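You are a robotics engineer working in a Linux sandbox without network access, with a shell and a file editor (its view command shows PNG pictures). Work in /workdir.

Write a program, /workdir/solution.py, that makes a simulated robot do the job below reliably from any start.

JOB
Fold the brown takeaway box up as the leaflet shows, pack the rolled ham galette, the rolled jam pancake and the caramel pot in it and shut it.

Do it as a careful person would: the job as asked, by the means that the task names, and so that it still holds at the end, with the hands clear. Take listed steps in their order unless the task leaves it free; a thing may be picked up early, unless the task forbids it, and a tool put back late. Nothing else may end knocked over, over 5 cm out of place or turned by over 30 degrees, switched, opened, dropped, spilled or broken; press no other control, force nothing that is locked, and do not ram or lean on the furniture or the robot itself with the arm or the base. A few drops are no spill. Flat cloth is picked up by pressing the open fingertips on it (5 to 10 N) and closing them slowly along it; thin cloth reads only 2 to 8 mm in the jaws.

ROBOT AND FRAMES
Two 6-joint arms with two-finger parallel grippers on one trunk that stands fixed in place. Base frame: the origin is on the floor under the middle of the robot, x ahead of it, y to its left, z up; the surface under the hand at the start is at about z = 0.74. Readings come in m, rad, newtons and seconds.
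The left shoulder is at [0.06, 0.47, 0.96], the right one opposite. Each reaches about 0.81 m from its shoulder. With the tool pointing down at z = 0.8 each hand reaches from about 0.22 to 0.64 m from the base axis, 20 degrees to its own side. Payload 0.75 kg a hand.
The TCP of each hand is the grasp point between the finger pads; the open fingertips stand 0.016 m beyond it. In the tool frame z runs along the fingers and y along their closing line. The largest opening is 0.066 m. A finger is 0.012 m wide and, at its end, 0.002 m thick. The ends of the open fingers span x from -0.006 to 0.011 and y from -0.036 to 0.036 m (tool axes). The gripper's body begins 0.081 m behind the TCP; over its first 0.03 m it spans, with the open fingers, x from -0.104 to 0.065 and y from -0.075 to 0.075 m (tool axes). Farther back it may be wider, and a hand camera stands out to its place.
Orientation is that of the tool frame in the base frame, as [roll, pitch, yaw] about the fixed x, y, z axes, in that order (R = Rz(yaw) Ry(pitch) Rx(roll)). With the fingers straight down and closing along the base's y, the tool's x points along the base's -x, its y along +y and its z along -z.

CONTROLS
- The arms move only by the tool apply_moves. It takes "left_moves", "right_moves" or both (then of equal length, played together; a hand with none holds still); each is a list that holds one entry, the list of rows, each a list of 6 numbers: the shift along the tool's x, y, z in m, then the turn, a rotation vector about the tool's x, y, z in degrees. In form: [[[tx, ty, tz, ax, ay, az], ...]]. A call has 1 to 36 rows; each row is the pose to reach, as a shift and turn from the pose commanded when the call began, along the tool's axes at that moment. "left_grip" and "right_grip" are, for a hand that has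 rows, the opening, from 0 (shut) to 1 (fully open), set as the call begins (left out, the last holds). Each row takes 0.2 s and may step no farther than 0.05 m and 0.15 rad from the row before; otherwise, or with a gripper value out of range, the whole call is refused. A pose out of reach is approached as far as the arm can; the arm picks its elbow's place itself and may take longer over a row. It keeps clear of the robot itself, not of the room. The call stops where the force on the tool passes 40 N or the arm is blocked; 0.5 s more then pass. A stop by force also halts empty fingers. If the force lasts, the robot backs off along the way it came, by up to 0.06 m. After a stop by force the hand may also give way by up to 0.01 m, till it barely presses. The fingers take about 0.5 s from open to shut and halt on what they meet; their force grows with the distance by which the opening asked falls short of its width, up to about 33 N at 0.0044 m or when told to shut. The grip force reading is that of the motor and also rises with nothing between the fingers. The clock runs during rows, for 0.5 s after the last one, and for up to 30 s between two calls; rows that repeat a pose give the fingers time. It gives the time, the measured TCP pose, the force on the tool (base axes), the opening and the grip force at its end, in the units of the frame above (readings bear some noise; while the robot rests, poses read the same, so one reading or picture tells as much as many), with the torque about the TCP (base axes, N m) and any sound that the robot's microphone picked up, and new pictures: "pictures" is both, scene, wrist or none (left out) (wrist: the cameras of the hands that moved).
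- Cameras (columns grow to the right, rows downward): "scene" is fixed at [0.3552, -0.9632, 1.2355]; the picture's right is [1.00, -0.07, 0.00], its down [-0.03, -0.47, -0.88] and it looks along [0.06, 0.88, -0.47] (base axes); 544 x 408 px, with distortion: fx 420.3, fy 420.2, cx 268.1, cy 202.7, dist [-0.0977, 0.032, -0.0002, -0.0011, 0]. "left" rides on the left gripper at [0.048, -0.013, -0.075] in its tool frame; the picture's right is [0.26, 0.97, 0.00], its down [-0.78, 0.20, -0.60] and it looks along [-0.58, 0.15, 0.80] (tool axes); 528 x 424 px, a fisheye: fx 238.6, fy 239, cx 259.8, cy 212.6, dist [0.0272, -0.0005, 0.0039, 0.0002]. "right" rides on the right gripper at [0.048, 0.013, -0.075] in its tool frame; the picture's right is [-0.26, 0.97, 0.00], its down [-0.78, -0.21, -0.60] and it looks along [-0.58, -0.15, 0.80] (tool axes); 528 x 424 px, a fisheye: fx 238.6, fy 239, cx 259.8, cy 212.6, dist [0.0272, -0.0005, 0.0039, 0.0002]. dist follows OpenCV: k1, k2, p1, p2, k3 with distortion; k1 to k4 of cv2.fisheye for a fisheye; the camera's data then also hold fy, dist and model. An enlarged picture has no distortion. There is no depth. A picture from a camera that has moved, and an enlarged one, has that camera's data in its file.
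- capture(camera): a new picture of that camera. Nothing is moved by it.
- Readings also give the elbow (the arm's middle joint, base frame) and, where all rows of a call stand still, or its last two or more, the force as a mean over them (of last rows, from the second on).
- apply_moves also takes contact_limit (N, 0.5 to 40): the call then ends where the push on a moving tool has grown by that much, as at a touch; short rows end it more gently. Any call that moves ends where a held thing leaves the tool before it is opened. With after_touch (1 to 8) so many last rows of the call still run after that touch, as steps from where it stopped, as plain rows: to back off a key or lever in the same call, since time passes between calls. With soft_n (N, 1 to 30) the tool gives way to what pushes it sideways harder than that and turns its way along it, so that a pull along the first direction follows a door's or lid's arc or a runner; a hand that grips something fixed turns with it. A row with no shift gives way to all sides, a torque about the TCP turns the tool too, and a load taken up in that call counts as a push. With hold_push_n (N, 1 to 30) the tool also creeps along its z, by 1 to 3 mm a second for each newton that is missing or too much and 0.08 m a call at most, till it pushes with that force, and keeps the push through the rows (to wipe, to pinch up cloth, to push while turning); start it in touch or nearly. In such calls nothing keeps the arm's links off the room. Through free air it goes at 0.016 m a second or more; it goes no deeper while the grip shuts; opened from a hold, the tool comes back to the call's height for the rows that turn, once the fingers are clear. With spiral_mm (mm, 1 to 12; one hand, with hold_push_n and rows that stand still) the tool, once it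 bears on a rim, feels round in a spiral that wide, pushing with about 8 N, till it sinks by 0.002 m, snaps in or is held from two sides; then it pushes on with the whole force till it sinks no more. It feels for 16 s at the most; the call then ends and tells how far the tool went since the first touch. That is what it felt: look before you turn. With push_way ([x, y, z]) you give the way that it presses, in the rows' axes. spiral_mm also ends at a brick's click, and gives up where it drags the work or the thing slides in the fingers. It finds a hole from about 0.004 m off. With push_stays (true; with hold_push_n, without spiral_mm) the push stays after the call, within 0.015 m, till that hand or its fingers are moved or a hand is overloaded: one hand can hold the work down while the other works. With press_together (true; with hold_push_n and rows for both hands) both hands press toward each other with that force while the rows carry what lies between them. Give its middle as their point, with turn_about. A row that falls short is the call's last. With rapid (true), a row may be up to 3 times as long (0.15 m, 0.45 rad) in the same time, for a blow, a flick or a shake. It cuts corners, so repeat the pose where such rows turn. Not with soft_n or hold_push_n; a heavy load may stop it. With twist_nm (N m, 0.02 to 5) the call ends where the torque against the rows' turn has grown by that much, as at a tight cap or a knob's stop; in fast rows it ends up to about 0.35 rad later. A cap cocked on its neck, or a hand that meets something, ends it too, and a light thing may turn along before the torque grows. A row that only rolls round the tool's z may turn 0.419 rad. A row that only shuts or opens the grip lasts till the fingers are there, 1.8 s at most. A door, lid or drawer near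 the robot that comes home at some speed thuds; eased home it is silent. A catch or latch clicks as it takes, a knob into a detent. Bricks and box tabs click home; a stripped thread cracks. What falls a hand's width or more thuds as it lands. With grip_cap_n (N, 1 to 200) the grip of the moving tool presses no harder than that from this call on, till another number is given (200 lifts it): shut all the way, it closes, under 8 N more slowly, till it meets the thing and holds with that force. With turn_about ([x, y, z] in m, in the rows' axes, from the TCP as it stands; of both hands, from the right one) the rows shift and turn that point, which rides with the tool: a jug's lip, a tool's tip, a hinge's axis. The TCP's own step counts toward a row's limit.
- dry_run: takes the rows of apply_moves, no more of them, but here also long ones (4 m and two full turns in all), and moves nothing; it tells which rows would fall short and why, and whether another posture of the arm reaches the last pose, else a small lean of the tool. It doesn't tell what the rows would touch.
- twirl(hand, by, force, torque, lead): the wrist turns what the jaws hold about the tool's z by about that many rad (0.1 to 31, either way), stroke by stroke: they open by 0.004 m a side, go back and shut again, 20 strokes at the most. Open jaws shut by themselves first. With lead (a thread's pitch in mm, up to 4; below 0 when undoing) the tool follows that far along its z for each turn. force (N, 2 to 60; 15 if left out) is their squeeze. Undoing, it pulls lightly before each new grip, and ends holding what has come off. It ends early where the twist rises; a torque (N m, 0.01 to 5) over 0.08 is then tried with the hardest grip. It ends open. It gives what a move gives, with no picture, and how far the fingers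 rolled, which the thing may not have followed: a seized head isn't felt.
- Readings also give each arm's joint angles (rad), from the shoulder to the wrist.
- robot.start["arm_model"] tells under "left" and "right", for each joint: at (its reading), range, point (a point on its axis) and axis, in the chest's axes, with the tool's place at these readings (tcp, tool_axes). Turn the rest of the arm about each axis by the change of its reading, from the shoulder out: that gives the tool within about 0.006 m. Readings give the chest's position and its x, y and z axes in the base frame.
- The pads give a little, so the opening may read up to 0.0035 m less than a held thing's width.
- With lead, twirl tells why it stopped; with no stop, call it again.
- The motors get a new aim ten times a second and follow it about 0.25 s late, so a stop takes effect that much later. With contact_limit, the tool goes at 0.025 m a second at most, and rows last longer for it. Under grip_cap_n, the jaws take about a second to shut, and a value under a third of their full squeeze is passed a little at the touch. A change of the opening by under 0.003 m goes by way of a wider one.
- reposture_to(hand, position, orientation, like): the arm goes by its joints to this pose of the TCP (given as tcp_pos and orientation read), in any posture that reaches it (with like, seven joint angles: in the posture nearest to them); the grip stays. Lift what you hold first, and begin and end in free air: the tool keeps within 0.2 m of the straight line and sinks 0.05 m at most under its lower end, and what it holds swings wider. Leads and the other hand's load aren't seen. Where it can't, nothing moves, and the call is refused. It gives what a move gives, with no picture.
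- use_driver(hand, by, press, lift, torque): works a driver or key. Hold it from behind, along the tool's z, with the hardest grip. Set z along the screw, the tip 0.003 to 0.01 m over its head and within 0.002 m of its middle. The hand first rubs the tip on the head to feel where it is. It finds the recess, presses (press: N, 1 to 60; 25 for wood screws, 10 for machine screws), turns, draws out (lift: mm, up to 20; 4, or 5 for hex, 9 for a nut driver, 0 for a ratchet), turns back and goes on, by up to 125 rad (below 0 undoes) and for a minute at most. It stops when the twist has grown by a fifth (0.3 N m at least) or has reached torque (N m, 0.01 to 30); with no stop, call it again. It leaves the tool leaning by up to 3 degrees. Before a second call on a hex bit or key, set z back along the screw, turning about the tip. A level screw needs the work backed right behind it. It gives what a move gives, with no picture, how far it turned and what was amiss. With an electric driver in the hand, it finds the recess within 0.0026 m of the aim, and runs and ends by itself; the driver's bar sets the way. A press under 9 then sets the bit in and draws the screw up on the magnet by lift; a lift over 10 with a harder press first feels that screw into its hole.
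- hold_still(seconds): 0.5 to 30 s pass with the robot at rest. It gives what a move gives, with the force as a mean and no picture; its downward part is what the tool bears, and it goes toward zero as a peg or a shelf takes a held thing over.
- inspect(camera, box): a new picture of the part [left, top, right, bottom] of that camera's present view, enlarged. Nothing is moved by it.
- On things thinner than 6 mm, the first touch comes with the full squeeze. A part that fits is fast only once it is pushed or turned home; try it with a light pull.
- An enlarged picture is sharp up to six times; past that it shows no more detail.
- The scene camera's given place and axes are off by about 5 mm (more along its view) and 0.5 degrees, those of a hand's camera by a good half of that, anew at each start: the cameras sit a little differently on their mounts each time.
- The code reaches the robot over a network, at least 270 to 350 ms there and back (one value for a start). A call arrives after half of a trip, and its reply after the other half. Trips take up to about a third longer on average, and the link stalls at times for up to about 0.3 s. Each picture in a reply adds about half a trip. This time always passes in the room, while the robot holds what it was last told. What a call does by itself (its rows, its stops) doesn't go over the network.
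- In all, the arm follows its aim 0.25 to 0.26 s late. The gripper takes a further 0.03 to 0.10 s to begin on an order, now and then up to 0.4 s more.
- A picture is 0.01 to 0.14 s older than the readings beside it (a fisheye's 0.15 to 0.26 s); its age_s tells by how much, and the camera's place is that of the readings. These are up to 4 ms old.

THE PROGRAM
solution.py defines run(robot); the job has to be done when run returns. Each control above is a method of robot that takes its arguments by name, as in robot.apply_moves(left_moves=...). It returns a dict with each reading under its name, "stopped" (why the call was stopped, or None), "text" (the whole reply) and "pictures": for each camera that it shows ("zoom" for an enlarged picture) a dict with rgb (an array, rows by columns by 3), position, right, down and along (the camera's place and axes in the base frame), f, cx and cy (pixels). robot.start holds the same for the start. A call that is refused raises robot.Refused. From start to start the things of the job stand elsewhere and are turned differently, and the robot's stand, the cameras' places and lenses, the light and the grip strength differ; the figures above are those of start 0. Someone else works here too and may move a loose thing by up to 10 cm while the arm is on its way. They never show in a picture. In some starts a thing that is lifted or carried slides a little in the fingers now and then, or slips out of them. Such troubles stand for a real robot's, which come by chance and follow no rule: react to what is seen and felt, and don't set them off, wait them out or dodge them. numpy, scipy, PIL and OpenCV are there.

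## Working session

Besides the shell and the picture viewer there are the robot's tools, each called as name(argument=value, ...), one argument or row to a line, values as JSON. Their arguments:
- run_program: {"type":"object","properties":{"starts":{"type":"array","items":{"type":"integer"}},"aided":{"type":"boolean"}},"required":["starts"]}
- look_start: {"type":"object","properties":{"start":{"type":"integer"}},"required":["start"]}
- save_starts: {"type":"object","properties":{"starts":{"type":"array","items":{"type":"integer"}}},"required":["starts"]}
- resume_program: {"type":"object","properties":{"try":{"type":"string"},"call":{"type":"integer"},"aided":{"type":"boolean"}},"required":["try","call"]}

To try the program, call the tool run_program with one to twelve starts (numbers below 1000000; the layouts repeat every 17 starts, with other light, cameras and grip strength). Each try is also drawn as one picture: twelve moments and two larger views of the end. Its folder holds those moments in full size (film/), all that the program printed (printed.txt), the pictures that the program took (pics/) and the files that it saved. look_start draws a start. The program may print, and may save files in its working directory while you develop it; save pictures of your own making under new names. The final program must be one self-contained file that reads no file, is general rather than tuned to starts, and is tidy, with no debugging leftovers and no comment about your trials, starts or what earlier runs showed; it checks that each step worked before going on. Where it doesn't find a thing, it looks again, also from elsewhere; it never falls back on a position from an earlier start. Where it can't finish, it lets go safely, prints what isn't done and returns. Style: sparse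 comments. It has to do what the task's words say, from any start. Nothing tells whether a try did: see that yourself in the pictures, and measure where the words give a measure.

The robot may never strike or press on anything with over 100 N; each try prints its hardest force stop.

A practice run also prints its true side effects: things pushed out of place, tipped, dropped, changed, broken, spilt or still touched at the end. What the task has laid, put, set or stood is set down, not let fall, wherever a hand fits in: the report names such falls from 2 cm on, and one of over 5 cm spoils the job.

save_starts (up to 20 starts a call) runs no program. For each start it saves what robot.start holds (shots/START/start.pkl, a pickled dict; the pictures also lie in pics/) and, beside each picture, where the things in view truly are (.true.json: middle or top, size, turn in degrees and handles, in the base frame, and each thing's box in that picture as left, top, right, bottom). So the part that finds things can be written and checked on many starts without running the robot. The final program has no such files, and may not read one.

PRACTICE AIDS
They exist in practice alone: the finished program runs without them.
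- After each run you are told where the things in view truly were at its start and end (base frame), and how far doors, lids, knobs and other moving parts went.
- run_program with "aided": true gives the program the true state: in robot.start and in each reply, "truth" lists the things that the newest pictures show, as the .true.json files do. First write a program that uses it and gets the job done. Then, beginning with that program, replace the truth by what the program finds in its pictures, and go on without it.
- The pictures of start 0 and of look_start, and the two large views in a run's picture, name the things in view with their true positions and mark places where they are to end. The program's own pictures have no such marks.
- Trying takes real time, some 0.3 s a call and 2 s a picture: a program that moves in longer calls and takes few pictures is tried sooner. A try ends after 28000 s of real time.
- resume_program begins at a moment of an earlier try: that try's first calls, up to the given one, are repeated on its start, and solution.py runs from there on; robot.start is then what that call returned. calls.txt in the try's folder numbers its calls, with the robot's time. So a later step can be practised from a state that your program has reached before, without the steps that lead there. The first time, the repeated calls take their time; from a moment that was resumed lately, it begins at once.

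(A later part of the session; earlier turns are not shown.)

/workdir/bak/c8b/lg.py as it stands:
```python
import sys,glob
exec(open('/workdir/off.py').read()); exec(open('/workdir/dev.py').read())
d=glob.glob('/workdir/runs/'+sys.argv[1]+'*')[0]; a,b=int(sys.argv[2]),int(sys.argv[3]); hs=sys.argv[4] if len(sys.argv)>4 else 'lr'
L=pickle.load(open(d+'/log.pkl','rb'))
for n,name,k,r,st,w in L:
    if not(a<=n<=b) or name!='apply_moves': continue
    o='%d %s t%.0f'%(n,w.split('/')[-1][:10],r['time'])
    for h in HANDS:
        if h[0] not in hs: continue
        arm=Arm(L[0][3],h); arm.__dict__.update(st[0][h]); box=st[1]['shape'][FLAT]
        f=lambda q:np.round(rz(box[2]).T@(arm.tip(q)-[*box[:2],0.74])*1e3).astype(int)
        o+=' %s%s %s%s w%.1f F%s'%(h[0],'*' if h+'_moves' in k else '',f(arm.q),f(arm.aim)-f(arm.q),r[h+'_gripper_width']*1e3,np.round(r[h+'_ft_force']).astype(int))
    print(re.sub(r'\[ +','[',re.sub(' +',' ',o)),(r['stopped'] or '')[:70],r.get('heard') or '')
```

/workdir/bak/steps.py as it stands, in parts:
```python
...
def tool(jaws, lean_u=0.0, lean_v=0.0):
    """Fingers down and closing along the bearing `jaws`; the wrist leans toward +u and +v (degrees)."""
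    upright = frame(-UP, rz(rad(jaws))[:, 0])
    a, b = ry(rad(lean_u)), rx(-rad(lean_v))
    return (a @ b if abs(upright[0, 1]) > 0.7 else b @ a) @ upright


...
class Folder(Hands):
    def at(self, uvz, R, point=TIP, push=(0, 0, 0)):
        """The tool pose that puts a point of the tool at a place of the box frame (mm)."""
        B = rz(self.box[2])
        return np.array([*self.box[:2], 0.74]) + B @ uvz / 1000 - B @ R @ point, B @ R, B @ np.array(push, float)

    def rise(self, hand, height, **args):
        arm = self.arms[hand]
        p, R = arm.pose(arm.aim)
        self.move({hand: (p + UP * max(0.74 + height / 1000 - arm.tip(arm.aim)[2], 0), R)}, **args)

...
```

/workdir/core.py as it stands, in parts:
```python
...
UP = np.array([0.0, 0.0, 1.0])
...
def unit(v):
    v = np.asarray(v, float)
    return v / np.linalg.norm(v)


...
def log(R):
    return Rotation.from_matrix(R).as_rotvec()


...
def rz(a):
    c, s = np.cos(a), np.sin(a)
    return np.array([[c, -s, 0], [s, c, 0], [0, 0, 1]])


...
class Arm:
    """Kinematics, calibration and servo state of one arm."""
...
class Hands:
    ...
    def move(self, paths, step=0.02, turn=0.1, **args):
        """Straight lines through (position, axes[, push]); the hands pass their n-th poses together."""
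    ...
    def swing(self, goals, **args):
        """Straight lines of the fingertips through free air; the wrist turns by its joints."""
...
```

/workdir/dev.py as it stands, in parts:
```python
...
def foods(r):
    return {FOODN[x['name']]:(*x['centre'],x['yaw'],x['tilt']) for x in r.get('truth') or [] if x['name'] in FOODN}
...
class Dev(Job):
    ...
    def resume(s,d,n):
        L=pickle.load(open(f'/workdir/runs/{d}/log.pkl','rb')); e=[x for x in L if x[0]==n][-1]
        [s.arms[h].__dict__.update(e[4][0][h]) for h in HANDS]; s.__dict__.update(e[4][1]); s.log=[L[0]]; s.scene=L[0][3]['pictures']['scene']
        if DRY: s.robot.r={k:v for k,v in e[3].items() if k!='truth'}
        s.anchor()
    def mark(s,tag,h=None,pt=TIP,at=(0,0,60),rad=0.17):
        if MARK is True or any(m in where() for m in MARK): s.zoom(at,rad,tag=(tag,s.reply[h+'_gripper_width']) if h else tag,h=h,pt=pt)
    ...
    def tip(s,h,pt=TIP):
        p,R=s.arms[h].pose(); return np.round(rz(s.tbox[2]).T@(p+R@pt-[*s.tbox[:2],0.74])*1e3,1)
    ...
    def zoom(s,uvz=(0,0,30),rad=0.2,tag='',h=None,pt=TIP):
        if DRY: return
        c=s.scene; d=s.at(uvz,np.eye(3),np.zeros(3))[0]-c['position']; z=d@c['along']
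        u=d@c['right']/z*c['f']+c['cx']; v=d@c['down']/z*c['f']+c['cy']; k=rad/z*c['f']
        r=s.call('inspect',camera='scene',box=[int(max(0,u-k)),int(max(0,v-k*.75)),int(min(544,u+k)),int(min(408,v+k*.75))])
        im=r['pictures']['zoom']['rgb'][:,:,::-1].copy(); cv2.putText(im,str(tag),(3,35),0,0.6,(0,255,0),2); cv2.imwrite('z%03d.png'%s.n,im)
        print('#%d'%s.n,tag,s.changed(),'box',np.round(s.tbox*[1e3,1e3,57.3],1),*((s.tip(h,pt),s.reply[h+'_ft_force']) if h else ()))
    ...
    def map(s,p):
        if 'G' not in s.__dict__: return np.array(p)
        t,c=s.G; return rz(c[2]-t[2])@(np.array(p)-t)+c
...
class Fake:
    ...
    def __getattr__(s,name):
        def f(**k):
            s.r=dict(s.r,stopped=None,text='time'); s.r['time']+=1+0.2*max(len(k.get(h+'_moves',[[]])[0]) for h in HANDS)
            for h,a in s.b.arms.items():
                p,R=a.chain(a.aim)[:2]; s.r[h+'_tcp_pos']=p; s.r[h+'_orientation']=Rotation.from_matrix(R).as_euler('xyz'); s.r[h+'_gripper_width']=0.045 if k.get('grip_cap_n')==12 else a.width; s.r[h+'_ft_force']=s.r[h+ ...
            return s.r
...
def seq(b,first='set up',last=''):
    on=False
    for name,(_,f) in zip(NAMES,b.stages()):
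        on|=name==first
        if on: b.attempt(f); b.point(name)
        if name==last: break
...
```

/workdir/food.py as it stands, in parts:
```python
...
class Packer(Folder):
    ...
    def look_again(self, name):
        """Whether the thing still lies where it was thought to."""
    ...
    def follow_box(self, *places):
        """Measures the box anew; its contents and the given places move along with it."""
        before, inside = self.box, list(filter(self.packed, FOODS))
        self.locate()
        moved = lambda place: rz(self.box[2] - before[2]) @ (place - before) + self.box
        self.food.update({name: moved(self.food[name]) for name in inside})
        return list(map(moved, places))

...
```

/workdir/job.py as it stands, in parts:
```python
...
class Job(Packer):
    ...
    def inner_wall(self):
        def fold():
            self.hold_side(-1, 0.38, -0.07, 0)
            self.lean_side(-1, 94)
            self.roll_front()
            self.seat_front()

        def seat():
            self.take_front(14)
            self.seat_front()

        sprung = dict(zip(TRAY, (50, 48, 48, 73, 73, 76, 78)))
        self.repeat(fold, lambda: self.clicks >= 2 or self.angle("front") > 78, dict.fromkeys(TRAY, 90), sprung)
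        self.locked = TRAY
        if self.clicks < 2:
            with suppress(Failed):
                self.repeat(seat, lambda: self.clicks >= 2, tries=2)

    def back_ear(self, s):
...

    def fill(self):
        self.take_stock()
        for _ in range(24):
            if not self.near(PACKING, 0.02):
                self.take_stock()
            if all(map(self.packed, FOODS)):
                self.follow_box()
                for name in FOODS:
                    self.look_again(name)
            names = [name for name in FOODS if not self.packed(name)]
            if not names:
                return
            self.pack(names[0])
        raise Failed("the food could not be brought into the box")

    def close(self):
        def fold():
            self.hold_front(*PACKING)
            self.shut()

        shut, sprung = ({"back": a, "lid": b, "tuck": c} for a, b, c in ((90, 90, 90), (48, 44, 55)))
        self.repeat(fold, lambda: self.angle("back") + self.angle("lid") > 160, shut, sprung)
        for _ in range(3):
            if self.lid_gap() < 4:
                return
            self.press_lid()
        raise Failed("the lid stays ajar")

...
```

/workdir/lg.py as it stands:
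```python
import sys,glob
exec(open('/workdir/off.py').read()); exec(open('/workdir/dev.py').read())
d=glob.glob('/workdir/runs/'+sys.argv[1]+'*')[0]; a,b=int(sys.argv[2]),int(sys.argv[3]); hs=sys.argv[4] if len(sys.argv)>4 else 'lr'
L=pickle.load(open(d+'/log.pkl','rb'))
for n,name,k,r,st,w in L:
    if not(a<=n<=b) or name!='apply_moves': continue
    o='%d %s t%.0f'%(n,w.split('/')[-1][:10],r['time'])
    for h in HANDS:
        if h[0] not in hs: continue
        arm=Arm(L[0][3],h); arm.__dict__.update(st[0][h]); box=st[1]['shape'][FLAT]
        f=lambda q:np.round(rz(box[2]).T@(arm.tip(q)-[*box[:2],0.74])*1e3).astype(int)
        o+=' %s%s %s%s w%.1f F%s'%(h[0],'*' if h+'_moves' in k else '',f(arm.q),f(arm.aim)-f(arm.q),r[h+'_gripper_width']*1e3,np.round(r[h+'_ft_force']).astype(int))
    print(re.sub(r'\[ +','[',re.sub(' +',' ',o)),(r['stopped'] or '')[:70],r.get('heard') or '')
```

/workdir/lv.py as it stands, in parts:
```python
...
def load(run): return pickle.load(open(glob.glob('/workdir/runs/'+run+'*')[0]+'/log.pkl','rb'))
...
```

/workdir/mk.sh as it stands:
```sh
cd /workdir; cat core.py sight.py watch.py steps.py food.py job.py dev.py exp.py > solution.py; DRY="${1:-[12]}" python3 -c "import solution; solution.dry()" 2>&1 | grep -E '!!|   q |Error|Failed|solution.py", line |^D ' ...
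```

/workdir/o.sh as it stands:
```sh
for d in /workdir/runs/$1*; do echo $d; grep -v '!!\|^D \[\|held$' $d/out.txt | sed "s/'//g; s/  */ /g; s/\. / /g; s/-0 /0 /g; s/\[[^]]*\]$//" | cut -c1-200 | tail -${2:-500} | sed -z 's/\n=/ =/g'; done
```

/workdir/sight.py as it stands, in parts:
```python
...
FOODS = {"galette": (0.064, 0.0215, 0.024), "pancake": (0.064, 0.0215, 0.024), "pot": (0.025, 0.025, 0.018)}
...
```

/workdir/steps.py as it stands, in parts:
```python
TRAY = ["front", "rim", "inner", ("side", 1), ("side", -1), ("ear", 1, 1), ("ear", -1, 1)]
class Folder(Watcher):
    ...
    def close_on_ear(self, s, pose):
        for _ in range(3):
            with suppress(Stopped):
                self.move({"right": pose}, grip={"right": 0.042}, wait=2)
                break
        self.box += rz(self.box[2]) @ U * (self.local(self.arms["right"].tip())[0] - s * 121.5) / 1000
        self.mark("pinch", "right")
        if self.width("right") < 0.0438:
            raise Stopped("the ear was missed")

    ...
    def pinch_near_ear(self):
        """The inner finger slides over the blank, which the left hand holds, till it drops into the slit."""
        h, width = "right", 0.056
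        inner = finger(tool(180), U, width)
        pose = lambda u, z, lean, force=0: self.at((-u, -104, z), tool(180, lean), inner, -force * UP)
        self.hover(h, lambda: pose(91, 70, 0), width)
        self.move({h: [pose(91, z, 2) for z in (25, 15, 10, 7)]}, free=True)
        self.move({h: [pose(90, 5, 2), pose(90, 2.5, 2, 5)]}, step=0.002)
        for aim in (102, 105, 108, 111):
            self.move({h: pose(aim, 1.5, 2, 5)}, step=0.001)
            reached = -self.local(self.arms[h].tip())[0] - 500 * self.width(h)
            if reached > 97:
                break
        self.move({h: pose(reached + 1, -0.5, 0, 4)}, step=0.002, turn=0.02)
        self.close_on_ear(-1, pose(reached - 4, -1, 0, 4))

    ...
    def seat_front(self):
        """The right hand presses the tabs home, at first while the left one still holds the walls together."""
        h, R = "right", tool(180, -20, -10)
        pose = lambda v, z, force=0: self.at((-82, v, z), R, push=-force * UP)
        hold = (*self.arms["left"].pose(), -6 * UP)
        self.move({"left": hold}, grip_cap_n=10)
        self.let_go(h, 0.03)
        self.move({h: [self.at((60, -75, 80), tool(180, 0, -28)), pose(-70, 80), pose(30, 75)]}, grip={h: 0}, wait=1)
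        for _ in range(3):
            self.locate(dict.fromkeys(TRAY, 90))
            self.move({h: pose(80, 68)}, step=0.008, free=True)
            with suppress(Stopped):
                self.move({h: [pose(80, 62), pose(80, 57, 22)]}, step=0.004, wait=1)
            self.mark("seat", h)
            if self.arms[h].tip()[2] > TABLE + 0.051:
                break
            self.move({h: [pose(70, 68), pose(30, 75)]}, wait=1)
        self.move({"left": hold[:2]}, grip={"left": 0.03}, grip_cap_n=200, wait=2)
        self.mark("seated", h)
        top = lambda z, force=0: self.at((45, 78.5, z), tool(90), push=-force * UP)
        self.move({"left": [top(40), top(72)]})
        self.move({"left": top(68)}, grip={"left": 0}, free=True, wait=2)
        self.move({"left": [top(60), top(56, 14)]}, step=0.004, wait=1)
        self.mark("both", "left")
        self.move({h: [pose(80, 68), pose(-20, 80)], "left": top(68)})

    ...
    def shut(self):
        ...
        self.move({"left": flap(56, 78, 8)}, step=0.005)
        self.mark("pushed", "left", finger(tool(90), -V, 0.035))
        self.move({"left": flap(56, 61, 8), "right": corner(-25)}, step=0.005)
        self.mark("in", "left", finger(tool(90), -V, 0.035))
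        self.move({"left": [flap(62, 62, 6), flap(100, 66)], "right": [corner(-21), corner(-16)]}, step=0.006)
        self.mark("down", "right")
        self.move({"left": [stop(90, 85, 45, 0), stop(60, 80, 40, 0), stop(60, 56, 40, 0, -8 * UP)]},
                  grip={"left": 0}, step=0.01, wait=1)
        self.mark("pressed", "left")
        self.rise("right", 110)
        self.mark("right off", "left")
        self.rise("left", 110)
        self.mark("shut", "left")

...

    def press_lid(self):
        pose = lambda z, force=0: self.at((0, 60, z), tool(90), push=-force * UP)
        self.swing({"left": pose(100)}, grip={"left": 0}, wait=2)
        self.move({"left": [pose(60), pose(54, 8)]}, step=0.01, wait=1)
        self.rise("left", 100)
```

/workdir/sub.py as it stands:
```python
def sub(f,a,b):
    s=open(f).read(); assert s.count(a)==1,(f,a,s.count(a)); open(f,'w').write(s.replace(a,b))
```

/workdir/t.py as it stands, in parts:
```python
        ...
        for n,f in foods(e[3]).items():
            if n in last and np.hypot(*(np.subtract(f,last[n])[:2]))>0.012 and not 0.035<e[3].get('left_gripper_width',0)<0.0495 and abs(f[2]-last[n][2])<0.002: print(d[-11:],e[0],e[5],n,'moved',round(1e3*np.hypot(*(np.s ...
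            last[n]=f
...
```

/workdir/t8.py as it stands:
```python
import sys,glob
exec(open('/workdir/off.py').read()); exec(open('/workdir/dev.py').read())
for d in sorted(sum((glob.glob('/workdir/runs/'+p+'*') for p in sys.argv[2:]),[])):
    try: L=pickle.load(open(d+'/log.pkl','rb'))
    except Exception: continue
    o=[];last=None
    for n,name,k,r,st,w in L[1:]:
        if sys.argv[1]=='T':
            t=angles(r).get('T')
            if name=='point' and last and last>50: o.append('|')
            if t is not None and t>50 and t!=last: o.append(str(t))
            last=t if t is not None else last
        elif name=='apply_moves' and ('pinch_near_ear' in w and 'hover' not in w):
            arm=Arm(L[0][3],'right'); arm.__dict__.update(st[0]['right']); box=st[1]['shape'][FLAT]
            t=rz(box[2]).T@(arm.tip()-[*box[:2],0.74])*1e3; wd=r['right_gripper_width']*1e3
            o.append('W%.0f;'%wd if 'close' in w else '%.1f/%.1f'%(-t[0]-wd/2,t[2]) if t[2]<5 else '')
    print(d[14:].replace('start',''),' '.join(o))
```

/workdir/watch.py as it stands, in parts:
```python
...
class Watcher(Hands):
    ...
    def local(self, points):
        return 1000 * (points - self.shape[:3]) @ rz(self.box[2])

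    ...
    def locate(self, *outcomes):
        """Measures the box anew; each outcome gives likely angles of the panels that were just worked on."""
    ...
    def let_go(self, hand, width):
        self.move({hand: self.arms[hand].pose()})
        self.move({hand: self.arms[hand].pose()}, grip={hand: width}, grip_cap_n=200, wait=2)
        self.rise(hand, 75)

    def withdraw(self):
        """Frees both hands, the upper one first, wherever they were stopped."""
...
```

```bash
cd /workdir && grep -h -B1 -A3 'seat_front' runs/076_start72/out.txt runs/075_start51/out.txt runs/075_start63/out.txt | cut -c1-200; grep -h '!!.*seat' runs/083*/out.txt runs/076*/out.txt; cat > peek.py <<'EOF'
def run(robot):
    s=robot.start
    print(s.get('heard'),s.get('stopped'),[l for l in s['text'].split('\n') if not l.startswith(('left_','right_','chest','time'))],s['left_tcp_pos'],s['right_tcp_pos'],s['left_ft_force'],s['right_ft_force'])
EOF
cp peek.py solution.py
```

```text
L193 EFn90 I108 T72 F90 EFp90 Sp88 @389 -73 -1 e -1 1 0.2 36 0.86 {'I': (90, 108), 'T': (90, 72)}
   >> 195 seat_front heard: click, click
  !! 197 fold/seat_front {'lroom': 2}
  !! 198 fold/seat_front {'lroom': 5}
  !! 199 fold/seat_front {'lroom': 8}
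  !! 200 fold/seat_front {'lroom': 5}
  !! 201 review/stand_by {'lroom': 0}
  !! 204 review/withdraw {'lroom': 0}
  !! 204 review/withdraw {'lroom': -46}
--
L207 F90 T71 I109 EFn90 EFp90 Sp88 @375 -74 -0 e 0 6 -0.2  {'I': (90, 109), 'T': (90, 71), 'Sn': (100, 88)}
   >> 210 seat_front heard: click, click
L219 T83 I96 @375 -78 0 e -0 1 0.1  
=219 inner wall
L228  @365 -30 -0 e 1 1 -0.2 118 0.75 
--
L204 EFn90 F90 T71 I109 Sp88 EFp90 @367 -70 1 e -1 0 0.4  {'I': (90, 109), 'T': (90, 71)}
   >> 206 seat_front right hand out of reach, approached as far as the arm can: row 6 (row 6: the arm would meet the robo
D stop a pose was out of reach
L219 T76 I103 @367 -69 1 e -0 -0 -0.1  {'T': (91, 76), 'I': (90, 103)}
L222  @367 -69 1 e -0 -0 -0.0  {'T': (90, 76), 'I': (90, 103)}
L231  @366 -68 0 e -2 -1 0.4 55 0.87 {'I': (90, 103)}
   >> 233 seat_front right hand out of reach, approached as far as the arm can: row 6 (row 6: the arm would meet the robo
   >> 233 seat_front heard: click, click
D stop a pose was out of reach
L246 T80 I99 @364 -68 0 e 1 0 0.2  
=246 inner wall
  !! 196 fold/seat_front {'lroom': 24}
  !! 198 fold/seat_front {'lroom': 29}
  !! 200 fold/seat_front {'lroom': 29}
  !! 294 fold/seat_front {'lroom': -8}
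  !! 223 fold/seat_front {'lroom': 21}
  !! 224 fold/seat_front {'lroom': 27}
  !! 225 fold/seat_front {'lroom': 25}
  !! 226 fold/seat_front {'lroom': 26}
  !! 268 fold/seat_front {'lroom': 24}
  !! 270 fold/seat_front {'lroom': 28}
  !! 271 fold/seat_front {'lroom': 29}
  !! 313 fold/seat_front {'lroom': 23}
  !! 314 fold/seat_front {'lroom': 29}
  !! 315 fold/seat_front {'lroom': 27}
  !! 316 fold/seat_front {'lroom': 28}
  !! 358 fold/seat_front {'lroom': 20}
  !! 359 fold/seat_front {'lroom': 24}
  !! 360 fold/seat_front {'lroom': 23}
  !! 361 fold/seat_front {'lroom': 24}
  !! 198 fold/seat_front {'lroom': 28}
  !! 205 fold/seat_front {'lroom': 19}
  !! 206 fold/seat_front {'lroom': 24}
  !! 207 fold/seat_front {'lroom': 22}
  !! 208 fold/seat_front {'lroom': 23}
  !! 232 fold/seat_front {'lroom': 21}
  !! 233 fold/seat_front {'lroom': 27}
  !! 234 fold/seat_front {'lroom': 25}
  !! 235 fold/seat_front {'lroom': 26}
  !! 219 fold/seat_front {'lroom': 24}
  !! 221 fold/seat_front {'lroom': 28}
  !! 222 fold/seat_front {'lroom': 29}
  !! 197 fold/seat_front {'lroom': 2}
  !! 198 fold/seat_front {'lroom': 5}
  !! 199 fold/seat_front {'lroom': 8}
  !! 200 fold/seat_front {'lroom': 5}
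  !! 203 fold/seat_front {'lroom': 29}
  !! 200 fold/seat_front {'lroom': 27}
  !! 229 fold/seat_front {'lroom': 26}
```

resume_program(
  try="081_start860001",
  call=192,
)

```text
start 860001: the program ran to its end; ended at 435 s after 0 calls; force stops 0; side effects: crepe box front is still touched; crepe box inner is still touched; picture: runs/084_start860001/film.png
truly, at the start (base frame, m): brown takeaway box middle [0.444, -0.089, 0.741], turned -168.0 degrees; rolled ham galette middle [0.623, 0.237, 0.752], turned 26.0 degrees; brown takeaway box inside top [0.445, -0.091, 0.743], turned -168.0 degrees; rolled jam pancake middle [0.466, 0.3, 0.752], turned -100.0 degrees; caramel pot middle [0.355, 0.241, 0.749], turned -27.0 degrees; brown takeaway box right front ear middle [0.304, -0.006, 0.741], turned to -0.0 degrees (shut 90.0, open 0.0); brown takeaway box right side middle [0.326, -0.114, 0.741], turned to 0.0 degrees (shut 90.0, open 0.0); brown takeaway box front wall middle [0.422, 0.019, 0.741], turned to -0.0 degrees (shut 90.0, open 0.0); brown takeaway box wall top middle [0.416, 0.048, 0.741], turned to -0.0 degrees (shut 90.0, open 0.0); brown takeaway box right back ear middle [0.348, -0.221, 0.741], turned to 0.0 degrees (shut 90.0, open 0.0); brown takeaway box inner wall middle [0.41, 0.077, 0.741], turned to -0.0 degrees (shut 90.0, open 0.0); brown takeaway box back wall middle [0.467, -0.198, 0.741], turned to -0.0 degrees (shut 90.0, open 0.0); brown takeaway box left front ear middle [0.541, 0.042, 0.741], turned to -0.0 degrees (shut 90.0, open 0.0); brown takeaway box left side middle [0.563, -0.065, 0.741], turned to 0.0 degrees (shut 90.0, open 0.0); brown takeaway box right lid wing middle [0.38, -0.327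, 0.741], turned to 0.0 degrees (shut 90.0, open 0.0); brown takeaway box lid middle [0.488, -0.301, 0.741], turned to 0.0 degrees (shut 90.0, open 0.0)
truly, at the end (base frame, m): brown takeaway box middle [0.383, -0.072, 0.741], turned -180.0 degrees; rolled ham galette middle [0.623, 0.237, 0.752], turned 26.0 degrees; brown takeaway box inside top [0.383, -0.074, 0.743], turned -180.0 degrees; rolled jam pancake middle [0.466, 0.3, 0.752], turned -100.0 degrees; caramel pot middle [0.355, 0.241, 0.749], turned -27.0 degrees; brown takeaway box front wall middle [0.383, 0.012, 0.768], turned to 89.9 degrees (shut 90.0, open 0.0); brown takeaway box inner wall middle [0.383, 0.005, 0.77], turned to 101.7 degrees (shut 90.0, open 0.0); brown takeaway box wall top middle [0.383, 0.008, 0.795], turned to 78.6 degrees (shut 90.0, open 0.0); brown takeaway box left front ear middle [0.448, 0.009, 0.769], turned to 89.6 degrees (shut 90.0, open 0.0); brown takeaway box right front ear middle [0.317, 0.009, 0.769], turned to 89.6 degrees (shut 90.0, open 0.0); brown takeaway box right side middle [0.288, -0.072, 0.768], turned to 88.7 degrees (shut 90.0, open 0.0); brown takeaway box left side middle [0.477, -0.072, 0.768], turned to 88.7 degrees (shut 90.0, open 0.0); brown takeaway box back wall middle [0.383, -0.183, 0.741], turned to -0.0 degrees (shut 90.0, open 0.0); brown takeaway box right back ear middle [0.288, -0.182, 0.768], turned to 0.3 degrees (shut 90.0, open 0.0); brown takeaway box left back ear middle [0.478, -0.182, 0.768], turned to -0.9 degrees (shut 90.0, open 0.0); brown takeaway box lid middle [0.383, -0.289, 0.741], turned to 0.0 degrees (shut 90.0, open 0.0)
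truly, parts that move: brown takeaway box right front ear turns from 90 (shut) to 0 (open) degrees: -0 at the start, -0 to 164.1 on the way, 89.6 at the end; brown takeaway box right side turns from 90 (shut) to 0 (open) degrees: 0 at the start, 0 to 129.6 on the way, 88.7 at the end; brown takeaway box front wall turns from 90 (shut) to 0 (open) degrees: -0 at the start, -0 to 90.7 on the way, 89.9 at the end; brown takeaway box wall top turns from 90 (shut) to 0 (open) degrees: -0 at the start, -0 to 96.9 on the way, 78.6 at the end; brown takeaway box right back ear turns from 90 (shut) to 0 (open) degrees: 0 at the start, -0.6 to 1.1 on the way, 0.3 at the end; brown takeaway box inner wall turns from 90 (shut) to 0 (open) degrees: -0 at the start, -0 to 111.1 on the way, 101.7 at the end; brown takeaway box back wall turns from 90 (shut) to 0 (open) degrees: -0 at the start, -0.2 to 0.3 on the way, -0 at the end; brown takeaway box left front ear turns from 90 (shut) to 0 (open) degrees: -0 at the start, -2.1 to 135.4 on the way, 89.6 at the end
None None ['right hand out of reach, approached as far as the arm can: row 7 (row 7: the arm would meet the other arm; short by 0.003 m and 0.0 rad)', "right joints allow a turn about the tool's z of: [0.349, 0.0]"] [0.395, 0.0084, 0.7609] [0.2942, 0.0068, 0.826] [0.3, 0.9, 9.1] [-3.3, -10.4, 1.2]
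```

```bash
cd /workdir && cat > /tmp/e.py <<'EOF'
import sys; sys.path.insert(0,'/workdir')
from sub import sub
sub('steps.py','''        for aim in (102, 105, 108, 111):
            self.move({h: pose(aim, 1.5, 2, 5)}, step=0.001)
''','''        depth = min(self.local(self.arms[h].tip())[2] - 2.5, 1.5)
        for aim in (102, 105, 108, 111):
            self.move({h: pose(aim, depth, 2, 5)}, step=0.001)
''')
sub('steps.py','''self.at((45, 78.5, z), tool(90), push''','''self.at((45, 78.5, z), tool(90, 0, 8), push''')
sub('steps.py','''    def press_lid(self):
        pose = lambda z, force=0: self.at((0, 60, z), tool(90), push=-force * UP)
        self.swing({"left": pose(100)}, grip={"left": 0}, wait=2)
        self.move({"left": [pose(60), pose(54, 8)]}, step=0.01, wait=1)
        self.rise("left", 100)
''','''    def press_top(self, v, force):
        pose = lambda z, force=0: self.at((0, v, z), tool(90), push=-force * UP)
        self.swing({"left": pose(85)}, grip={"left": 0}, wait=2)
        self.move({"left": [pose(60), pose(54, force)]}, step=0.005, wait=1)
        self.mark("pressed", "left")
        self.rise("left", 85)
''')
sub('job.py','''            self.press_lid()
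''','''            self.press_top(60, 8)
''')
sub('job.py','''        self.locked = TRAY
''','''        self.locked = TRAY
        with suppress(Stopped):
            self.press_top(79, 18)
        self.rise("left", 85)
''')
sub('steps.py','''        self.mark("pressed", "left")
        self.rise("left", 85)
''','''        self.mark("pressed", "left")
        self.rise("left", 85)
''')
s=open('job.py').read().replace('''        with suppress(Stopped):
            self.press_top(79, 18)
        self.rise("left", 85)
''','''        self.press_top(79, 18)
'''); open('job.py','w').write(s)
sub('steps.py','''        self.swing({"left": pose(85)}, grip={"left": 0}, wait=2)
        self.move({"left": [pose(60), pose(54, force)]}, step=0.005, wait=1)
        self.mark("pressed", "left")
        self.rise("left", 85)
''','''        try:
            self.swing({"left": pose(85)}, grip={"left": 0}, wait=2)
            self.move({"left": [pose(60), pose(54, force)]}, step=0.005, wait=1)
            self.mark("pressed", "left")
            self.rise("left", 85)
        except Stopped as why:
            print("D press stop", why)
            self.withdraw()
''')
EOF
python3 /tmp/e.py; cat > exp.py <<'EOF'
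MARK=("press_top",)
def go(b):
    b.resume('083_start860001',205); b.locate(); b.zoom(); b.press_top(79,18); b.zoom(); seq(b,'far back ear','far back ear'); print(b.ang['T'])
EOF
sh mk.sh "[5]"
```

```text
D start 5
D time 493
```

resume_program(
  try="081_start860001",
  call=204,
  aided=true,
)

```text
start 860001: the program ran to its end; ended at 499 s after 27 calls; force stops 0; side effects: crepe box front is still touched; crepe box inner is still touched; picture: runs/085_start860001/film.png
truly, at the start (base frame, m): brown takeaway box middle [0.444, -0.089, 0.741], turned -168.0 degrees; rolled ham galette middle [0.623, 0.237, 0.752], turned 26.0 degrees; brown takeaway box inside top [0.445, -0.091, 0.743], turned -168.0 degrees; rolled jam pancake middle [0.466, 0.3, 0.752], turned -100.0 degrees; caramel pot middle [0.355, 0.241, 0.749], turned -27.0 degrees; brown takeaway box right front ear middle [0.304, -0.006, 0.741], turned to -0.0 degrees (shut 90.0, open 0.0); brown takeaway box right side middle [0.326, -0.114, 0.741], turned to 0.0 degrees (shut 90.0, open 0.0); brown takeaway box front wall middle [0.422, 0.019, 0.741], turned to -0.0 degrees (shut 90.0, open 0.0); brown takeaway box wall top middle [0.416, 0.048, 0.741], turned to -0.0 degrees (shut 90.0, open 0.0); brown takeaway box right back ear middle [0.348, -0.221, 0.741], turned to 0.0 degrees (shut 90.0, open 0.0); brown takeaway box inner wall middle [0.41, 0.077, 0.741], turned to -0.0 degrees (shut 90.0, open 0.0); brown takeaway box back wall middle [0.467, -0.198, 0.741], turned to -0.0 degrees (shut 90.0, open 0.0); brown takeaway box left front ear middle [0.541, 0.042, 0.741], turned to -0.0 degrees (shut 90.0, open 0.0); brown takeaway box left side middle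 [0.563, -0.065, 0.741], turned to 0.0 degrees (shut 90.0, open 0.0); brown takeaway box right lid wing middle [0.38, -0.327, 0.741], turned to 0.0 degrees (shut 90.0, open 0.0); brown takeaway box lid middle [0.488, -0.301, 0.741], turned to 0.0 degrees (shut 90.0, open 0.0)
truly, at the end (base frame, m): brown takeaway box middle [0.367, -0.035, 0.742], turned 180.0 degrees; rolled ham galette middle [0.623, 0.237, 0.752], turned 26.0 degrees; brown takeaway box inside top [0.367, -0.036, 0.743], turned 180.0 degrees; rolled jam pancake middle [0.466, 0.3, 0.752], turned -100.0 degrees; caramel pot middle [0.355, 0.241, 0.749], turned -27.0 degrees; brown takeaway box front wall middle [0.367, 0.05, 0.768], turned to 89.5 degrees (shut 90.0, open 0.0); brown takeaway box inner wall middle [0.367, 0.043, 0.768], turned to 90.3 degrees (shut 90.0, open 0.0); brown takeaway box wall top middle [0.367, 0.046, 0.794], turned to 90.2 degrees (shut 90.0, open 0.0); brown takeaway box right front ear middle [0.302, 0.046, 0.768], turned to 89.6 degrees (shut 90.0, open 0.0); brown takeaway box left side middle [0.461, -0.035, 0.768], turned to 89.2 degrees (shut 90.0, open 0.0); brown takeaway box right side middle [0.272, -0.035, 0.768], turned to 89.2 degrees (shut 90.0, open 0.0); brown takeaway box lid middle [0.367, -0.251, 0.742], turned to -0.0 degrees (shut 90.0, open 0.0); brown takeaway box back wall middle [0.367, -0.145, 0.742], turned to -0.2 degrees (shut 90.0, open 0.0); brown takeaway box right back ear middle [0.272, -0.145, 0.768], turned to 0.3 degrees (shut 90.0, open 0.0); brown takeaway box left back ear middle [0.432, -0.115, 0.769], turned to 90.4 degrees (shut 90.0, open 0.0); brown takeaway box right lid wing middle [0.256, -0.254, 0.742], turned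 to 0.2 degrees (shut 90.0, open 0.0)
truly, parts that move: brown takeaway box right front ear turns from 90 (shut) to 0 (open) degrees: -0 at the start, -0 to 90.7 on the way, 89.6 at the end; brown takeaway box right side turns from 90 (shut) to 0 (open) degrees: 0 at the start, 0 to 89.2 on the way, 89.2 at the end; brown takeaway box front wall turns from 90 (shut) to 0 (open) degrees: -0 at the start, -0 to 90.5 on the way, 89.5 at the end; brown takeaway box wall top turns from 90 (shut) to 0 (open) degrees: -0 at the start, -0 to 90.2 on the way, 90.2 at the end; brown takeaway box right back ear turns from 90 (shut) to 0 (open) degrees: 0 at the start, 0 to 0.3 on the way, 0.3 at the end; brown takeaway box inner wall turns from 90 (shut) to 0 (open) degrees: -0 at the start, -0 to 101.8 on the way, 90.3 at the end; brown takeaway box back wall turns from 90 (shut) to 0 (open) degrees: -0 at the start, -0.5 to -0 on the way, -0.2 at the end; brown takeaway box left front ear turns from 90 (shut) to 0 (open) degrees: -0 at the start, -0 to -0 on the way, -0 at the end
```

```bash
cd /workdir && cat runs/085*/out.txt | cut -c1-160; cat > exp.py <<'EOF'
MARK=()
def go(b):
    b.resume('083_start94',132)
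    for i in range(6):
        try: b.pinch_near_ear(); print('D ok')
        except Stopped as e: print('D',e)
        b.let_go('right',0.052)
EOF
sh mk.sh "[9]" | tail -1
```

```text
L209 T80 I100 @381 -70 0 e 0 0 -0.0  
#210   box [381.7 -70.5   0.4]
   >> 212 press_top heard: click, click
#213 ('pressed', 0.0) T88 I91 box [381.7 -70.4   0.6] [ 1.4 79.4 55.2] [5.2, -6.5, 25.2]
#215   box [380.9 -69.    0.7]
L232 EBp90 @366 -33 0 e -1 1 -0.1  
=232 far back ear
90
D time 398
```

resume_program(
  try="083_start94",
  call=132,
  aided=true,
)

```text
start 94: the program ran to its end; ended at 410 s after 73 calls; force stops 0; side effects: crepe box is still touched; picture: runs/086_start94/film.png
truly, at the start (base frame, m): brown takeaway box middle [0.339, -0.05, 0.741], turned 178.0 degrees; rolled ham galette middle [0.557, 0.062, 0.752], turned 164.0 degrees; brown takeaway box inside top [0.339, -0.052, 0.743], turned 178.0 degrees; rolled jam pancake middle [0.38, 0.192, 0.752], turned -14.0 degrees; caramel pot middle [0.304, 0.337, 0.749], turned 57.0 degrees; brown takeaway box right side middle [0.218, -0.047, 0.741], turned to 0.0 degrees (shut 90.0, open 0.0); brown takeaway box back wall middle [0.335, -0.161, 0.741], turned to -0.0 degrees (shut 90.0, open 0.0); brown takeaway box right back ear middle [0.215, -0.157, 0.741], turned to 0.0 degrees (shut 90.0, open 0.0); brown takeaway box front wall middle [0.343, 0.06, 0.741], turned to -0.0 degrees (shut 90.0, open 0.0); brown takeaway box right front ear middle [0.222, 0.063, 0.741], turned to -0.0 degrees (shut 90.0, open 0.0); brown takeaway box wall top middle [0.343, 0.09, 0.741], turned to -0.0 degrees (shut 90.0, open 0.0); brown takeaway box inner wall middle [0.344, 0.119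, 0.741], turned to -0.0 degrees (shut 90.0, open 0.0); brown takeaway box left side middle [0.46, -0.054, 0.741], turned to 0.0 degrees (shut 90.0, open 0.0); brown takeaway box left back ear middle [0.456, -0.164, 0.741], turned to 0.0 degrees (shut 90.0, open 0.0); brown takeaway box lid middle [0.332, -0.267, 0.741], turned to 0.0 degrees (shut 90.0, open 0.0); brown takeaway box right lid wing middle [0.222, -0.266, 0.741], turned to 0.0 degrees (shut 90.0, open 0.0)
truly, at the end (base frame, m): brown takeaway box middle [0.401, -0.125, 0.741], turned 168.0 degrees; rolled ham galette middle [0.513, 0.22, 0.752], turned 120.0 degrees; brown takeaway box inside top [0.4, -0.127, 0.743], turned 168.0 degrees; rolled jam pancake middle [0.38, 0.23, 0.752], turned -59.0 degrees; caramel pot middle [0.304, 0.337, 0.749], turned 57.0 degrees; brown takeaway box front wall middle [0.424, -0.017, 0.742], turned to 0.1 degrees (shut 90.0, open 0.0); brown takeaway box right back ear middle [0.26, -0.208, 0.741], turned to 0.0 degrees (shut 90.0, open 0.0); brown takeaway box wall top middle [0.43, 0.012, 0.742], turned to -0.0 degrees (shut 90.0, open 0.0); brown takeaway box left side middle [0.501, -0.147, 0.767], turned to 70.1 degrees (shut 90.0, open 0.0); brown takeaway box left front ear middle [0.525, -0.04, 0.766], turned to -0.6 degrees (shut 90.0, open 0.0); brown takeaway box inner wall middle [0.436, 0.041, 0.742], turned to -0.0 degrees (shut 90.0, open 0.0); brown takeaway box right side middle [0.283, -0.1, 0.741], turned to 0.0 degrees (shut 90.0, open 0.0); brown takeaway box right front ear middle [0.306, 0.007, 0.742], turned to 0.3 degrees (shut 90.0, open 0.0); brown takeaway box right lid wing middle [0.247, -0.317, 0.742], turned to 0.2 degrees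 (shut 90.0, open 0.0); brown takeaway box back wall middle [0.377, -0.234, 0.741], turned to 0.0 degrees (shut 90.0, open 0.0); brown takeaway box left back ear middle [0.478, -0.255, 0.766], turned to -0.6 degrees (shut 90.0, open 0.0)
truly, parts that move: brown takeaway box right side turns from 90 (shut) to 0 (open) degrees: 0 at the start, 0 to 1.2 on the way, 0 at the end; brown takeaway box back wall turns from 90 (shut) to 0 (open) degrees: -0 at the start, -0.3 to 0.2 on the way, 0 at the end; brown takeaway box right back ear turns from 90 (shut) to 0 (open) degrees: 0 at the start, -0.1 to 1.1 on the way, 0 at the end; brown takeaway box front wall turns from 90 (shut) to 0 (open) degrees: -0 at the start, -0 to 0.4 on the way, 0.1 at the end; brown takeaway box right front ear turns from 90 (shut) to 0 (open) degrees: -0 at the start, -0 to 0.5 on the way, 0.3 at the end; brown takeaway box wall top turns from 90 (shut) to 0 (open) degrees: -0 at the start, -0 to -0 on the way, -0 at the end; brown takeaway box inner wall turns from 90 (shut) to 0 (open) degrees: -0 at the start, -0 to -0 on the way, -0 at the end; brown takeaway box left side turns from 90 (shut) to 0 (open) degrees: 0 at the start, 0 to 136.7 on the way, 70.1 at the end
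```

```bash
cd /workdir && grep '^D' runs/086*/out.txt | tr '\n' '|'; python3 t8.py P 086
```

```text
D ok|D ok|D ok|D ok|D the ear was missed|D the ear was missed|086_94  90.7/2.7 96.9/2.2 98.1/1.6 98.4/-1.4 W47;  90.6/2.8 96.8/2.4 97.1/1.9 97.1/-1.3 W47;  91.4/2.7 96.5/2.3 98.1/1.7 98.2/-1.3 W47;  90.8/2.5 96.5/2.4 98.0/1.2 98.1/-0.7 W47;  89.5/2.6 97.1/2.4 97.2/1.2 W42;  90.4/2.5 93.4/2.6 103.0/2.6 103.0/2.2 W41;
```

```bash
cd /workdir && cat > /tmp/e.py <<'EOF'
import sys; sys.path.insert(0,'/workdir')
from sub import sub
sub('job.py','''            if all(map(self.packed, FOODS)):
                self.follow_box()
                for name in FOODS:
                    self.look_again(name)
''','''            if all(map(self.packed, FOODS)):
                self.check_contents()
''')
sub('job.py','''    def fill(self):
''','''    def check_contents(self):
        """Seen from right above, a thing that leans on the rim sticks out."""
        self.swing({"left": self.at((-25, -12, 150), tool(90, 0, 15))}, wait=1)
        self.follow_box()
        for name in FOODS:
            self.look_again(name)

    def fill(self):
''')
EOF
python3 /tmp/e.py; printf 'MARK=()\ndef go(b):\n    seq(b); print("D lid",b.angle("back"),b.angle("lid"),b.clicks)\n' > exp.py; sh mk.sh "[12,3]" | grep -v 'D carry'; cat > exp.py <<'EOF'
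MARK=()
def go(b):
    b.resume('076_start57',351); seq(b,'fill')
EOF
sh mk.sh "[6]" | tail -1
```

```text
D start 12
  !! 113 fold/fold_ear {'arms': 10}
  !! 121 fold/raise_front {'ltable': 11}
D lid 90.0 90.0 0
D time 920
D start 3
  !! 124 fold/fold_ear {'arms': 10}
  !! 132 fold/raise_front {'ltable': 11}
D lid 90.0 90.0 0
D time 947
  !! 459 pack/nudge {'lroom': 29}
```

resume_program(
  try="076_start57",
  call=351,
  aided=true,
)

```text
start 57: the program ran to its end; ended at 1042 s after 107 calls; force stops 0; side effects: order caramel was dropped, not set down; caramel pot was let fall 6 cm into its place; picture: runs/087_start57/film.png
truly, at the start (base frame, m): brown takeaway box middle [0.387, -0.067, 0.741], turned -161.0 degrees; rolled ham galette middle [0.697, 0.179, 0.752], turned -130.0 degrees; brown takeaway box inside top [0.387, -0.069, 0.743], turned -161.0 degrees; rolled jam pancake middle [0.376, 0.236, 0.752], turned -68.0 degrees; caramel pot middle [0.525, 0.143, 0.749], turned 11.0 degrees; brown takeaway box right side middle [0.273, -0.107, 0.741], turned to 0.0 degrees (shut 90.0, open 0.0); brown takeaway box front wall middle [0.35, 0.038, 0.741], turned to -0.0 degrees (shut 90.0, open 0.0); brown takeaway box back wall middle [0.423, -0.172, 0.741], turned to -0.0 degrees (shut 90.0, open 0.0); brown takeaway box right front ear middle [0.237, -0.003, 0.741], turned to -0.0 degrees (shut 90.0, open 0.0); brown takeaway box right back ear middle [0.309, -0.211, 0.741], turned to 0.0 degrees (shut 90.0, open 0.0); brown takeaway box wall top middle [0.34, 0.066, 0.741], turned to -0.0 degrees (shut 90.0, open 0.0); brown takeaway box left side middle [0.501, -0.027, 0.741], turned to 0.0 degrees (shut 90.0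, open 0.0); brown takeaway box inner wall middle [0.331, 0.094, 0.741], turned to -0.0 degrees (shut 90.0, open 0.0); brown takeaway box left front ear middle [0.464, 0.077, 0.741], turned to -0.0 degrees (shut 90.0, open 0.0); brown takeaway box left back ear middle [0.537, -0.131, 0.741], turned to 0.0 degrees (shut 90.0, open 0.0); brown takeaway box lid middle [0.458, -0.271, 0.741], turned to 0.0 degrees (shut 90.0, open 0.0)
truly, at the end (base frame, m): brown takeaway box middle [0.375, -0.05, 0.741], turned -180.0 degrees; rolled ham galette middle [0.425, -0.049, 0.755], turned 89.0 degrees; brown takeaway box inside top [0.375, -0.051, 0.743], turned -180.0 degrees; rolled jam pancake middle [0.326, -0.04, 0.755], turned -90.0 degrees; caramel pot middle [0.533, 0.224, 0.749], turned 1.0 degrees; brown takeaway box lid flap middle [0.375, -0.313, 0.876], turned to 52.8 degrees (shut 90.0, open 0.0); brown takeaway box lid middle [0.375, -0.247, 0.81], turned to 7.9 degrees (shut 90.0, open 0.0); brown takeaway box left lid wing middle [0.463, -0.238, 0.829], turned to 93.0 degrees (shut 90.0, open 0.0); brown takeaway box right lid wing middle [0.287, -0.238, 0.829], turned to 93.1 degrees (shut 90.0, open 0.0); brown takeaway box wall top middle [0.375, 0.031, 0.795], turned to 89.2 degrees (shut 90.0, open 0.0); brown takeaway box front wall middle [0.375, 0.035, 0.768], turned to 89.5 degrees (shut 90.0, open 0.0); brown takeaway box inner wall middle [0.375, 0.027, 0.769], turned to 90.0 degrees (shut 90.0, open 0.0); brown takeaway box back wall middle [0.375, -0.158, 0.753], turned to 26.4 degrees (shut 90.0, open 0.0); brown takeaway box left back ear middle [0.44, -0.131, 0.768], turned to 89.5 degrees (shut 90.0, open 0.0); brown takeaway box right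 back ear middle [0.31, -0.131, 0.768], turned to 89.6 degrees (shut 90.0, open 0.0); brown takeaway box left side middle [0.469, -0.05, 0.768], turned to 89.3 degrees (shut 90.0, open 0.0)
truly, parts that move: brown takeaway box right side turns from 90 (shut) to 0 (open) degrees: 0 at the start, 0 to 131.8 on the way, 89.2 at the end; brown takeaway box front wall turns from 90 (shut) to 0 (open) degrees: -0 at the start, -0 to 90.6 on the way, 89.5 at the end; brown takeaway box back wall turns from 90 (shut) to 0 (open) degrees: -0 at the start, -0.6 to 26.4 on the way, 26.4 at the end; brown takeaway box right front ear turns from 90 (shut) to 0 (open) degrees: -0 at the start, -0 to 160.4 on the way, 89.6 at the end; brown takeaway box right back ear turns from 90 (shut) to 0 (open) degrees: 0 at the start, -1.6 to 172 on the way, 89.6 at the end; brown takeaway box wall top turns from 90 (shut) to 0 (open) degrees: -0 at the start, -0 to 96.6 on the way, 89.2 at the end; brown takeaway box left side turns from 90 (shut) to 0 (open) degrees: 0 at the start, 0 to 135.4 on the way, 89.3 at the end; brown takeaway box inner wall turns from 90 (shut) to 0 (open) degrees: -0 at the start, -0 to 109 on the way, 90 at the end
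```

```bash
cd /workdir && cp bak/final_080.py solution.py; sh o.sh 087_start57 | cut -c1-190
```

```text
/workdir/runs/087_start57
L362 @364 -29 0 e 0 15 -0.0 171 0.73 
L366 @366 -46 0 e 0 12 0.1 221 0.86 
FF374-385 [ 4 -9 13] [ -1 -10 8] [1 1 0] .
F392 pancake true [318 -37 755 -90 0] uv [-49 10.] err 2 -2 2 False
D carry pot [516 149 0.] -> [365 -45 180.] lean 32 off -3 cpu 10
F396 pot true [515 148 749 11 0] uv [150 193.] err 0 1 0 True
S398 pot lift 0 seen [ 0 -1 0] true [-1 -1] z 9 tilt 0
S402 pot lift 14 seen None true [ 4 -3] z 7 tilt 1
D carry stop stopped in row 9 (left hand): the held thing left the tool; the commanded pose is now the measured one
FF409-416 [ 3 -9 13] [ 2 -3 3] [5 1 0] .
F417 pot true [523 229 749 1 180] uv [158 274.] err 5 1 0 False
D carry pot [528 230 180.] -> [365 -45 180.] lean 32 off -3 cpu 11
FF420-428 [ 3 -9 13] [ 2 -3 3] [5 1 0] .
F429 pot true [523 229 749 1 180] uv [158 274.] err 5 1 0 True
S431 pot lift 0 seen None true [5 1] z 9 tilt 180
EXC 458 Failed(the pot was not found) [seq:if on: b.attempt(f); b.point(name), attempt:return stage(), fill:self.pack(names[0]), pack:self.carry(name, *plan), carry:super().carry(name,turn,h
```

```bash
cd /workdir && python3 lg.py 087_start57 397 408 l; cat > t9.py <<'EOF'
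import sys,glob
exec(open('/workdir/off.py').read()); exec(open('/workdir/dev.py').read())
for d in sorted(sum((glob.glob('/workdir/runs/'+p+'*') for p in sys.argv[2:]),[])):
    try: L=pickle.load(open(d+'/log.pkl','rb'))
    except Exception: continue
    o=[]
    for n,name,k,r,st,w in L[1:]:
        f=foods(r).get(sys.argv[1])
        if name!='apply_moves' or not w.endswith('carry') or f is None or 'G' not in st[1]: continue
        arm=Arm(L[0][3],'left'); arm.__dict__.update(st[0]['left']); t,c=st[1]['G']
        p=rz(c[2]-t[2])@(np.array([f[0],f[1],0])-t*[1,1,0])+c*[1,1,0]+UP*f[2]
        R=arm.pose()[1]; e=(p-arm.tip())*1e3; x=unit(R[:,0]*[1,1,0])
        if np.linalg.norm(e)>40 or arm.width>0: continue
        if k.get('grip_cap_n')==12: o.append('| lean%d'%np.degrees(np.arcsin(R[2,0])))
        o.append('(%.0f %.0f w%.1f t%d)'%(e@x,e[2],r['left_gripper_width']*1e3,f[4]))
    if o: print(d[14:].replace('start',''),' '.join(o))
EOF
python3 t9.py pot 076 077 079 083 087; ls runs/087_start57/pics/*left.png | xargs -n1 basename | tr '\n' ' '
```

```text
397 reach_for t900 l* [156 193 35][-1 0 -1] w65.9 F[2 -2 4]  
399 carry t902 l* [157 194 7][-2 -1 -1] w65.9 F[-6 6 6]  
400 carry t906 l* [158 192 8][-3 1 -2] w48.6 F[-2 3 4]  
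401 carry t907 l* [155 195 19][0 -2 1] w48.6 F[10 -10 -8]  
403 carry t910 l* [125 154 75][-122 -154 2] w28.5 F[7 -7 -1] stopped in row 9 (left hand): the held thing left the tool; the comman 
406 carry t914 l* [126 154 75][-1 0 0] w57.0 F[1 -2 -1]  
407 carry t915 l* [125 155 96][0 -1 -1] w57.0 F[1 0 -6]  
408 carry t916 l* [125 156 116][0 -2 -1] w65.9 F[0 0 -8]  
076_54 | lean0 (-5 8 w46.6 t0) (-2 4 w46.6 t1) (-1 4 w46.6 t0)
076_57 | lean0 (0 10 w46.4 t0) (1 9 w46.2 t0) (0 10 w46.2 t0) | lean0 (-0 8 w46.6 t0) (-1 8 w46.6 t1) (-1 8 w46.6 t1) | lean0 (-1 8 w46.7 t0) (-0 7 w46.7 t0) (-0 8 w46.7 t0) | lean0 (-0 8 w46.7 t0) (-1 7 w46.7 t0) (-1 8 w46.7 t0) | lean0 (-2 8 w46.6 t0) (-2 8 w46.6 t0) (-2 8 w46.6 t0) | lean0 (-1 7 w47.0 t0) (-1 6 w47.0 t0) (0 6 w47.0 t1) | lean0 (-2 7 w46.9 t0) (-1 7 w46.9 t0) (-2 7 w46.9 t0) | lean0 (-1 8 w46.6 t0) (-1 8 w46.6 t0) (-1 8 w46.6 t1) | lean0 (-1 8 w46.7 t0) (0 8 w46.7 t0) (-1 8 w46.7 t1) | lean0 (-2 9 w46.6 t0) (-1 9 w46.6 t0) (-2 8 w46.6 t1)
076_68 | lean0 (2 6 w46.7 t0) (1 6 w46.7 t0) (2 6 w46.7 t0) | lean-23 (3 5 w47.6 t0) (-0 5 w47.6 t1) (-0 4 w47.6 t1)
076_70 | lean0 (-0 6 w47.3 t0) (1 6 w47.3 t0) (1 6 w47.3 t0) | lean15 (-3 5 w47.9 t0) (-1 7 w47.9 t0) (-1 6 w47.9 t1)
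076_71 | lean0 (-4 6 w46.4 t0) (-2 5 w46.4 t1) (-2 5 w46.4 t0)
076_72 | lean0 (-2 7 w47.2 t0) (-2 7 w47.2 t0) (-2 8 w47.2 t0) | lean15 (-1 5 w49.0 t0) (-1 7 w47.5 t4) (-1 8 w47.5 t5)
076_74 | lean16 (-2 6 w48.5 t0) (-2 6 w48.5 t0) (-1 5 w48.5 t0)
076_75 | lean16 (-2 5 w48.7 t0) (-2 5 w48.7 t0) (-3 4 w48.7 t0)
076_78 | lean-16 (4 4 w49.0 t0) (1 6 w49.0 t0) (2 6 w49.0 t0)
076_79 | lean7 (1 7 w48.8 t0) (-0 7 w48.8 t0) (-1 6 w48.8 t1) | lean15 (-4 9 w47.4 t1) (-1 8 w47.4 t1) (-2 9 w47.4 t1)
077_57 | lean15 (-0 8 w46.9 t1) (-1 7 w46.9 t0) (-0 8 w46.9 t1) (-0 8 w46.9 t1)
079_57 | lean15 (-1 8 w47.0 t0) (-1 7 w47.0 t1) (-1 7 w46.9 t0) (-0 8 w46.9 t1)
083_40123 | lean0 (-3 9 w47.0 t0) (-3 9 w47.0 t0) (-3 8 w47.0 t0) (-3 9 w47.0 t0)
087_57 | lean32 (-6 1 w48.6 t0) (-6 2 w48.6 t1)
403_left.png 409_left.png 413_left.png 422_left.png 426_left.png 430_left.png 435_left.png 440_left.png 442_left.png 446_left.png 448_left.png 452_left.png 459_left.png 463_left.png 467_left.png 471_left.png 475_left.png 479_left.png 482_left.png 485_left.png 489_left.png 493_left.png 497_left.png 500_left.png 503_left.png 507_left.png 511_left.png 
```

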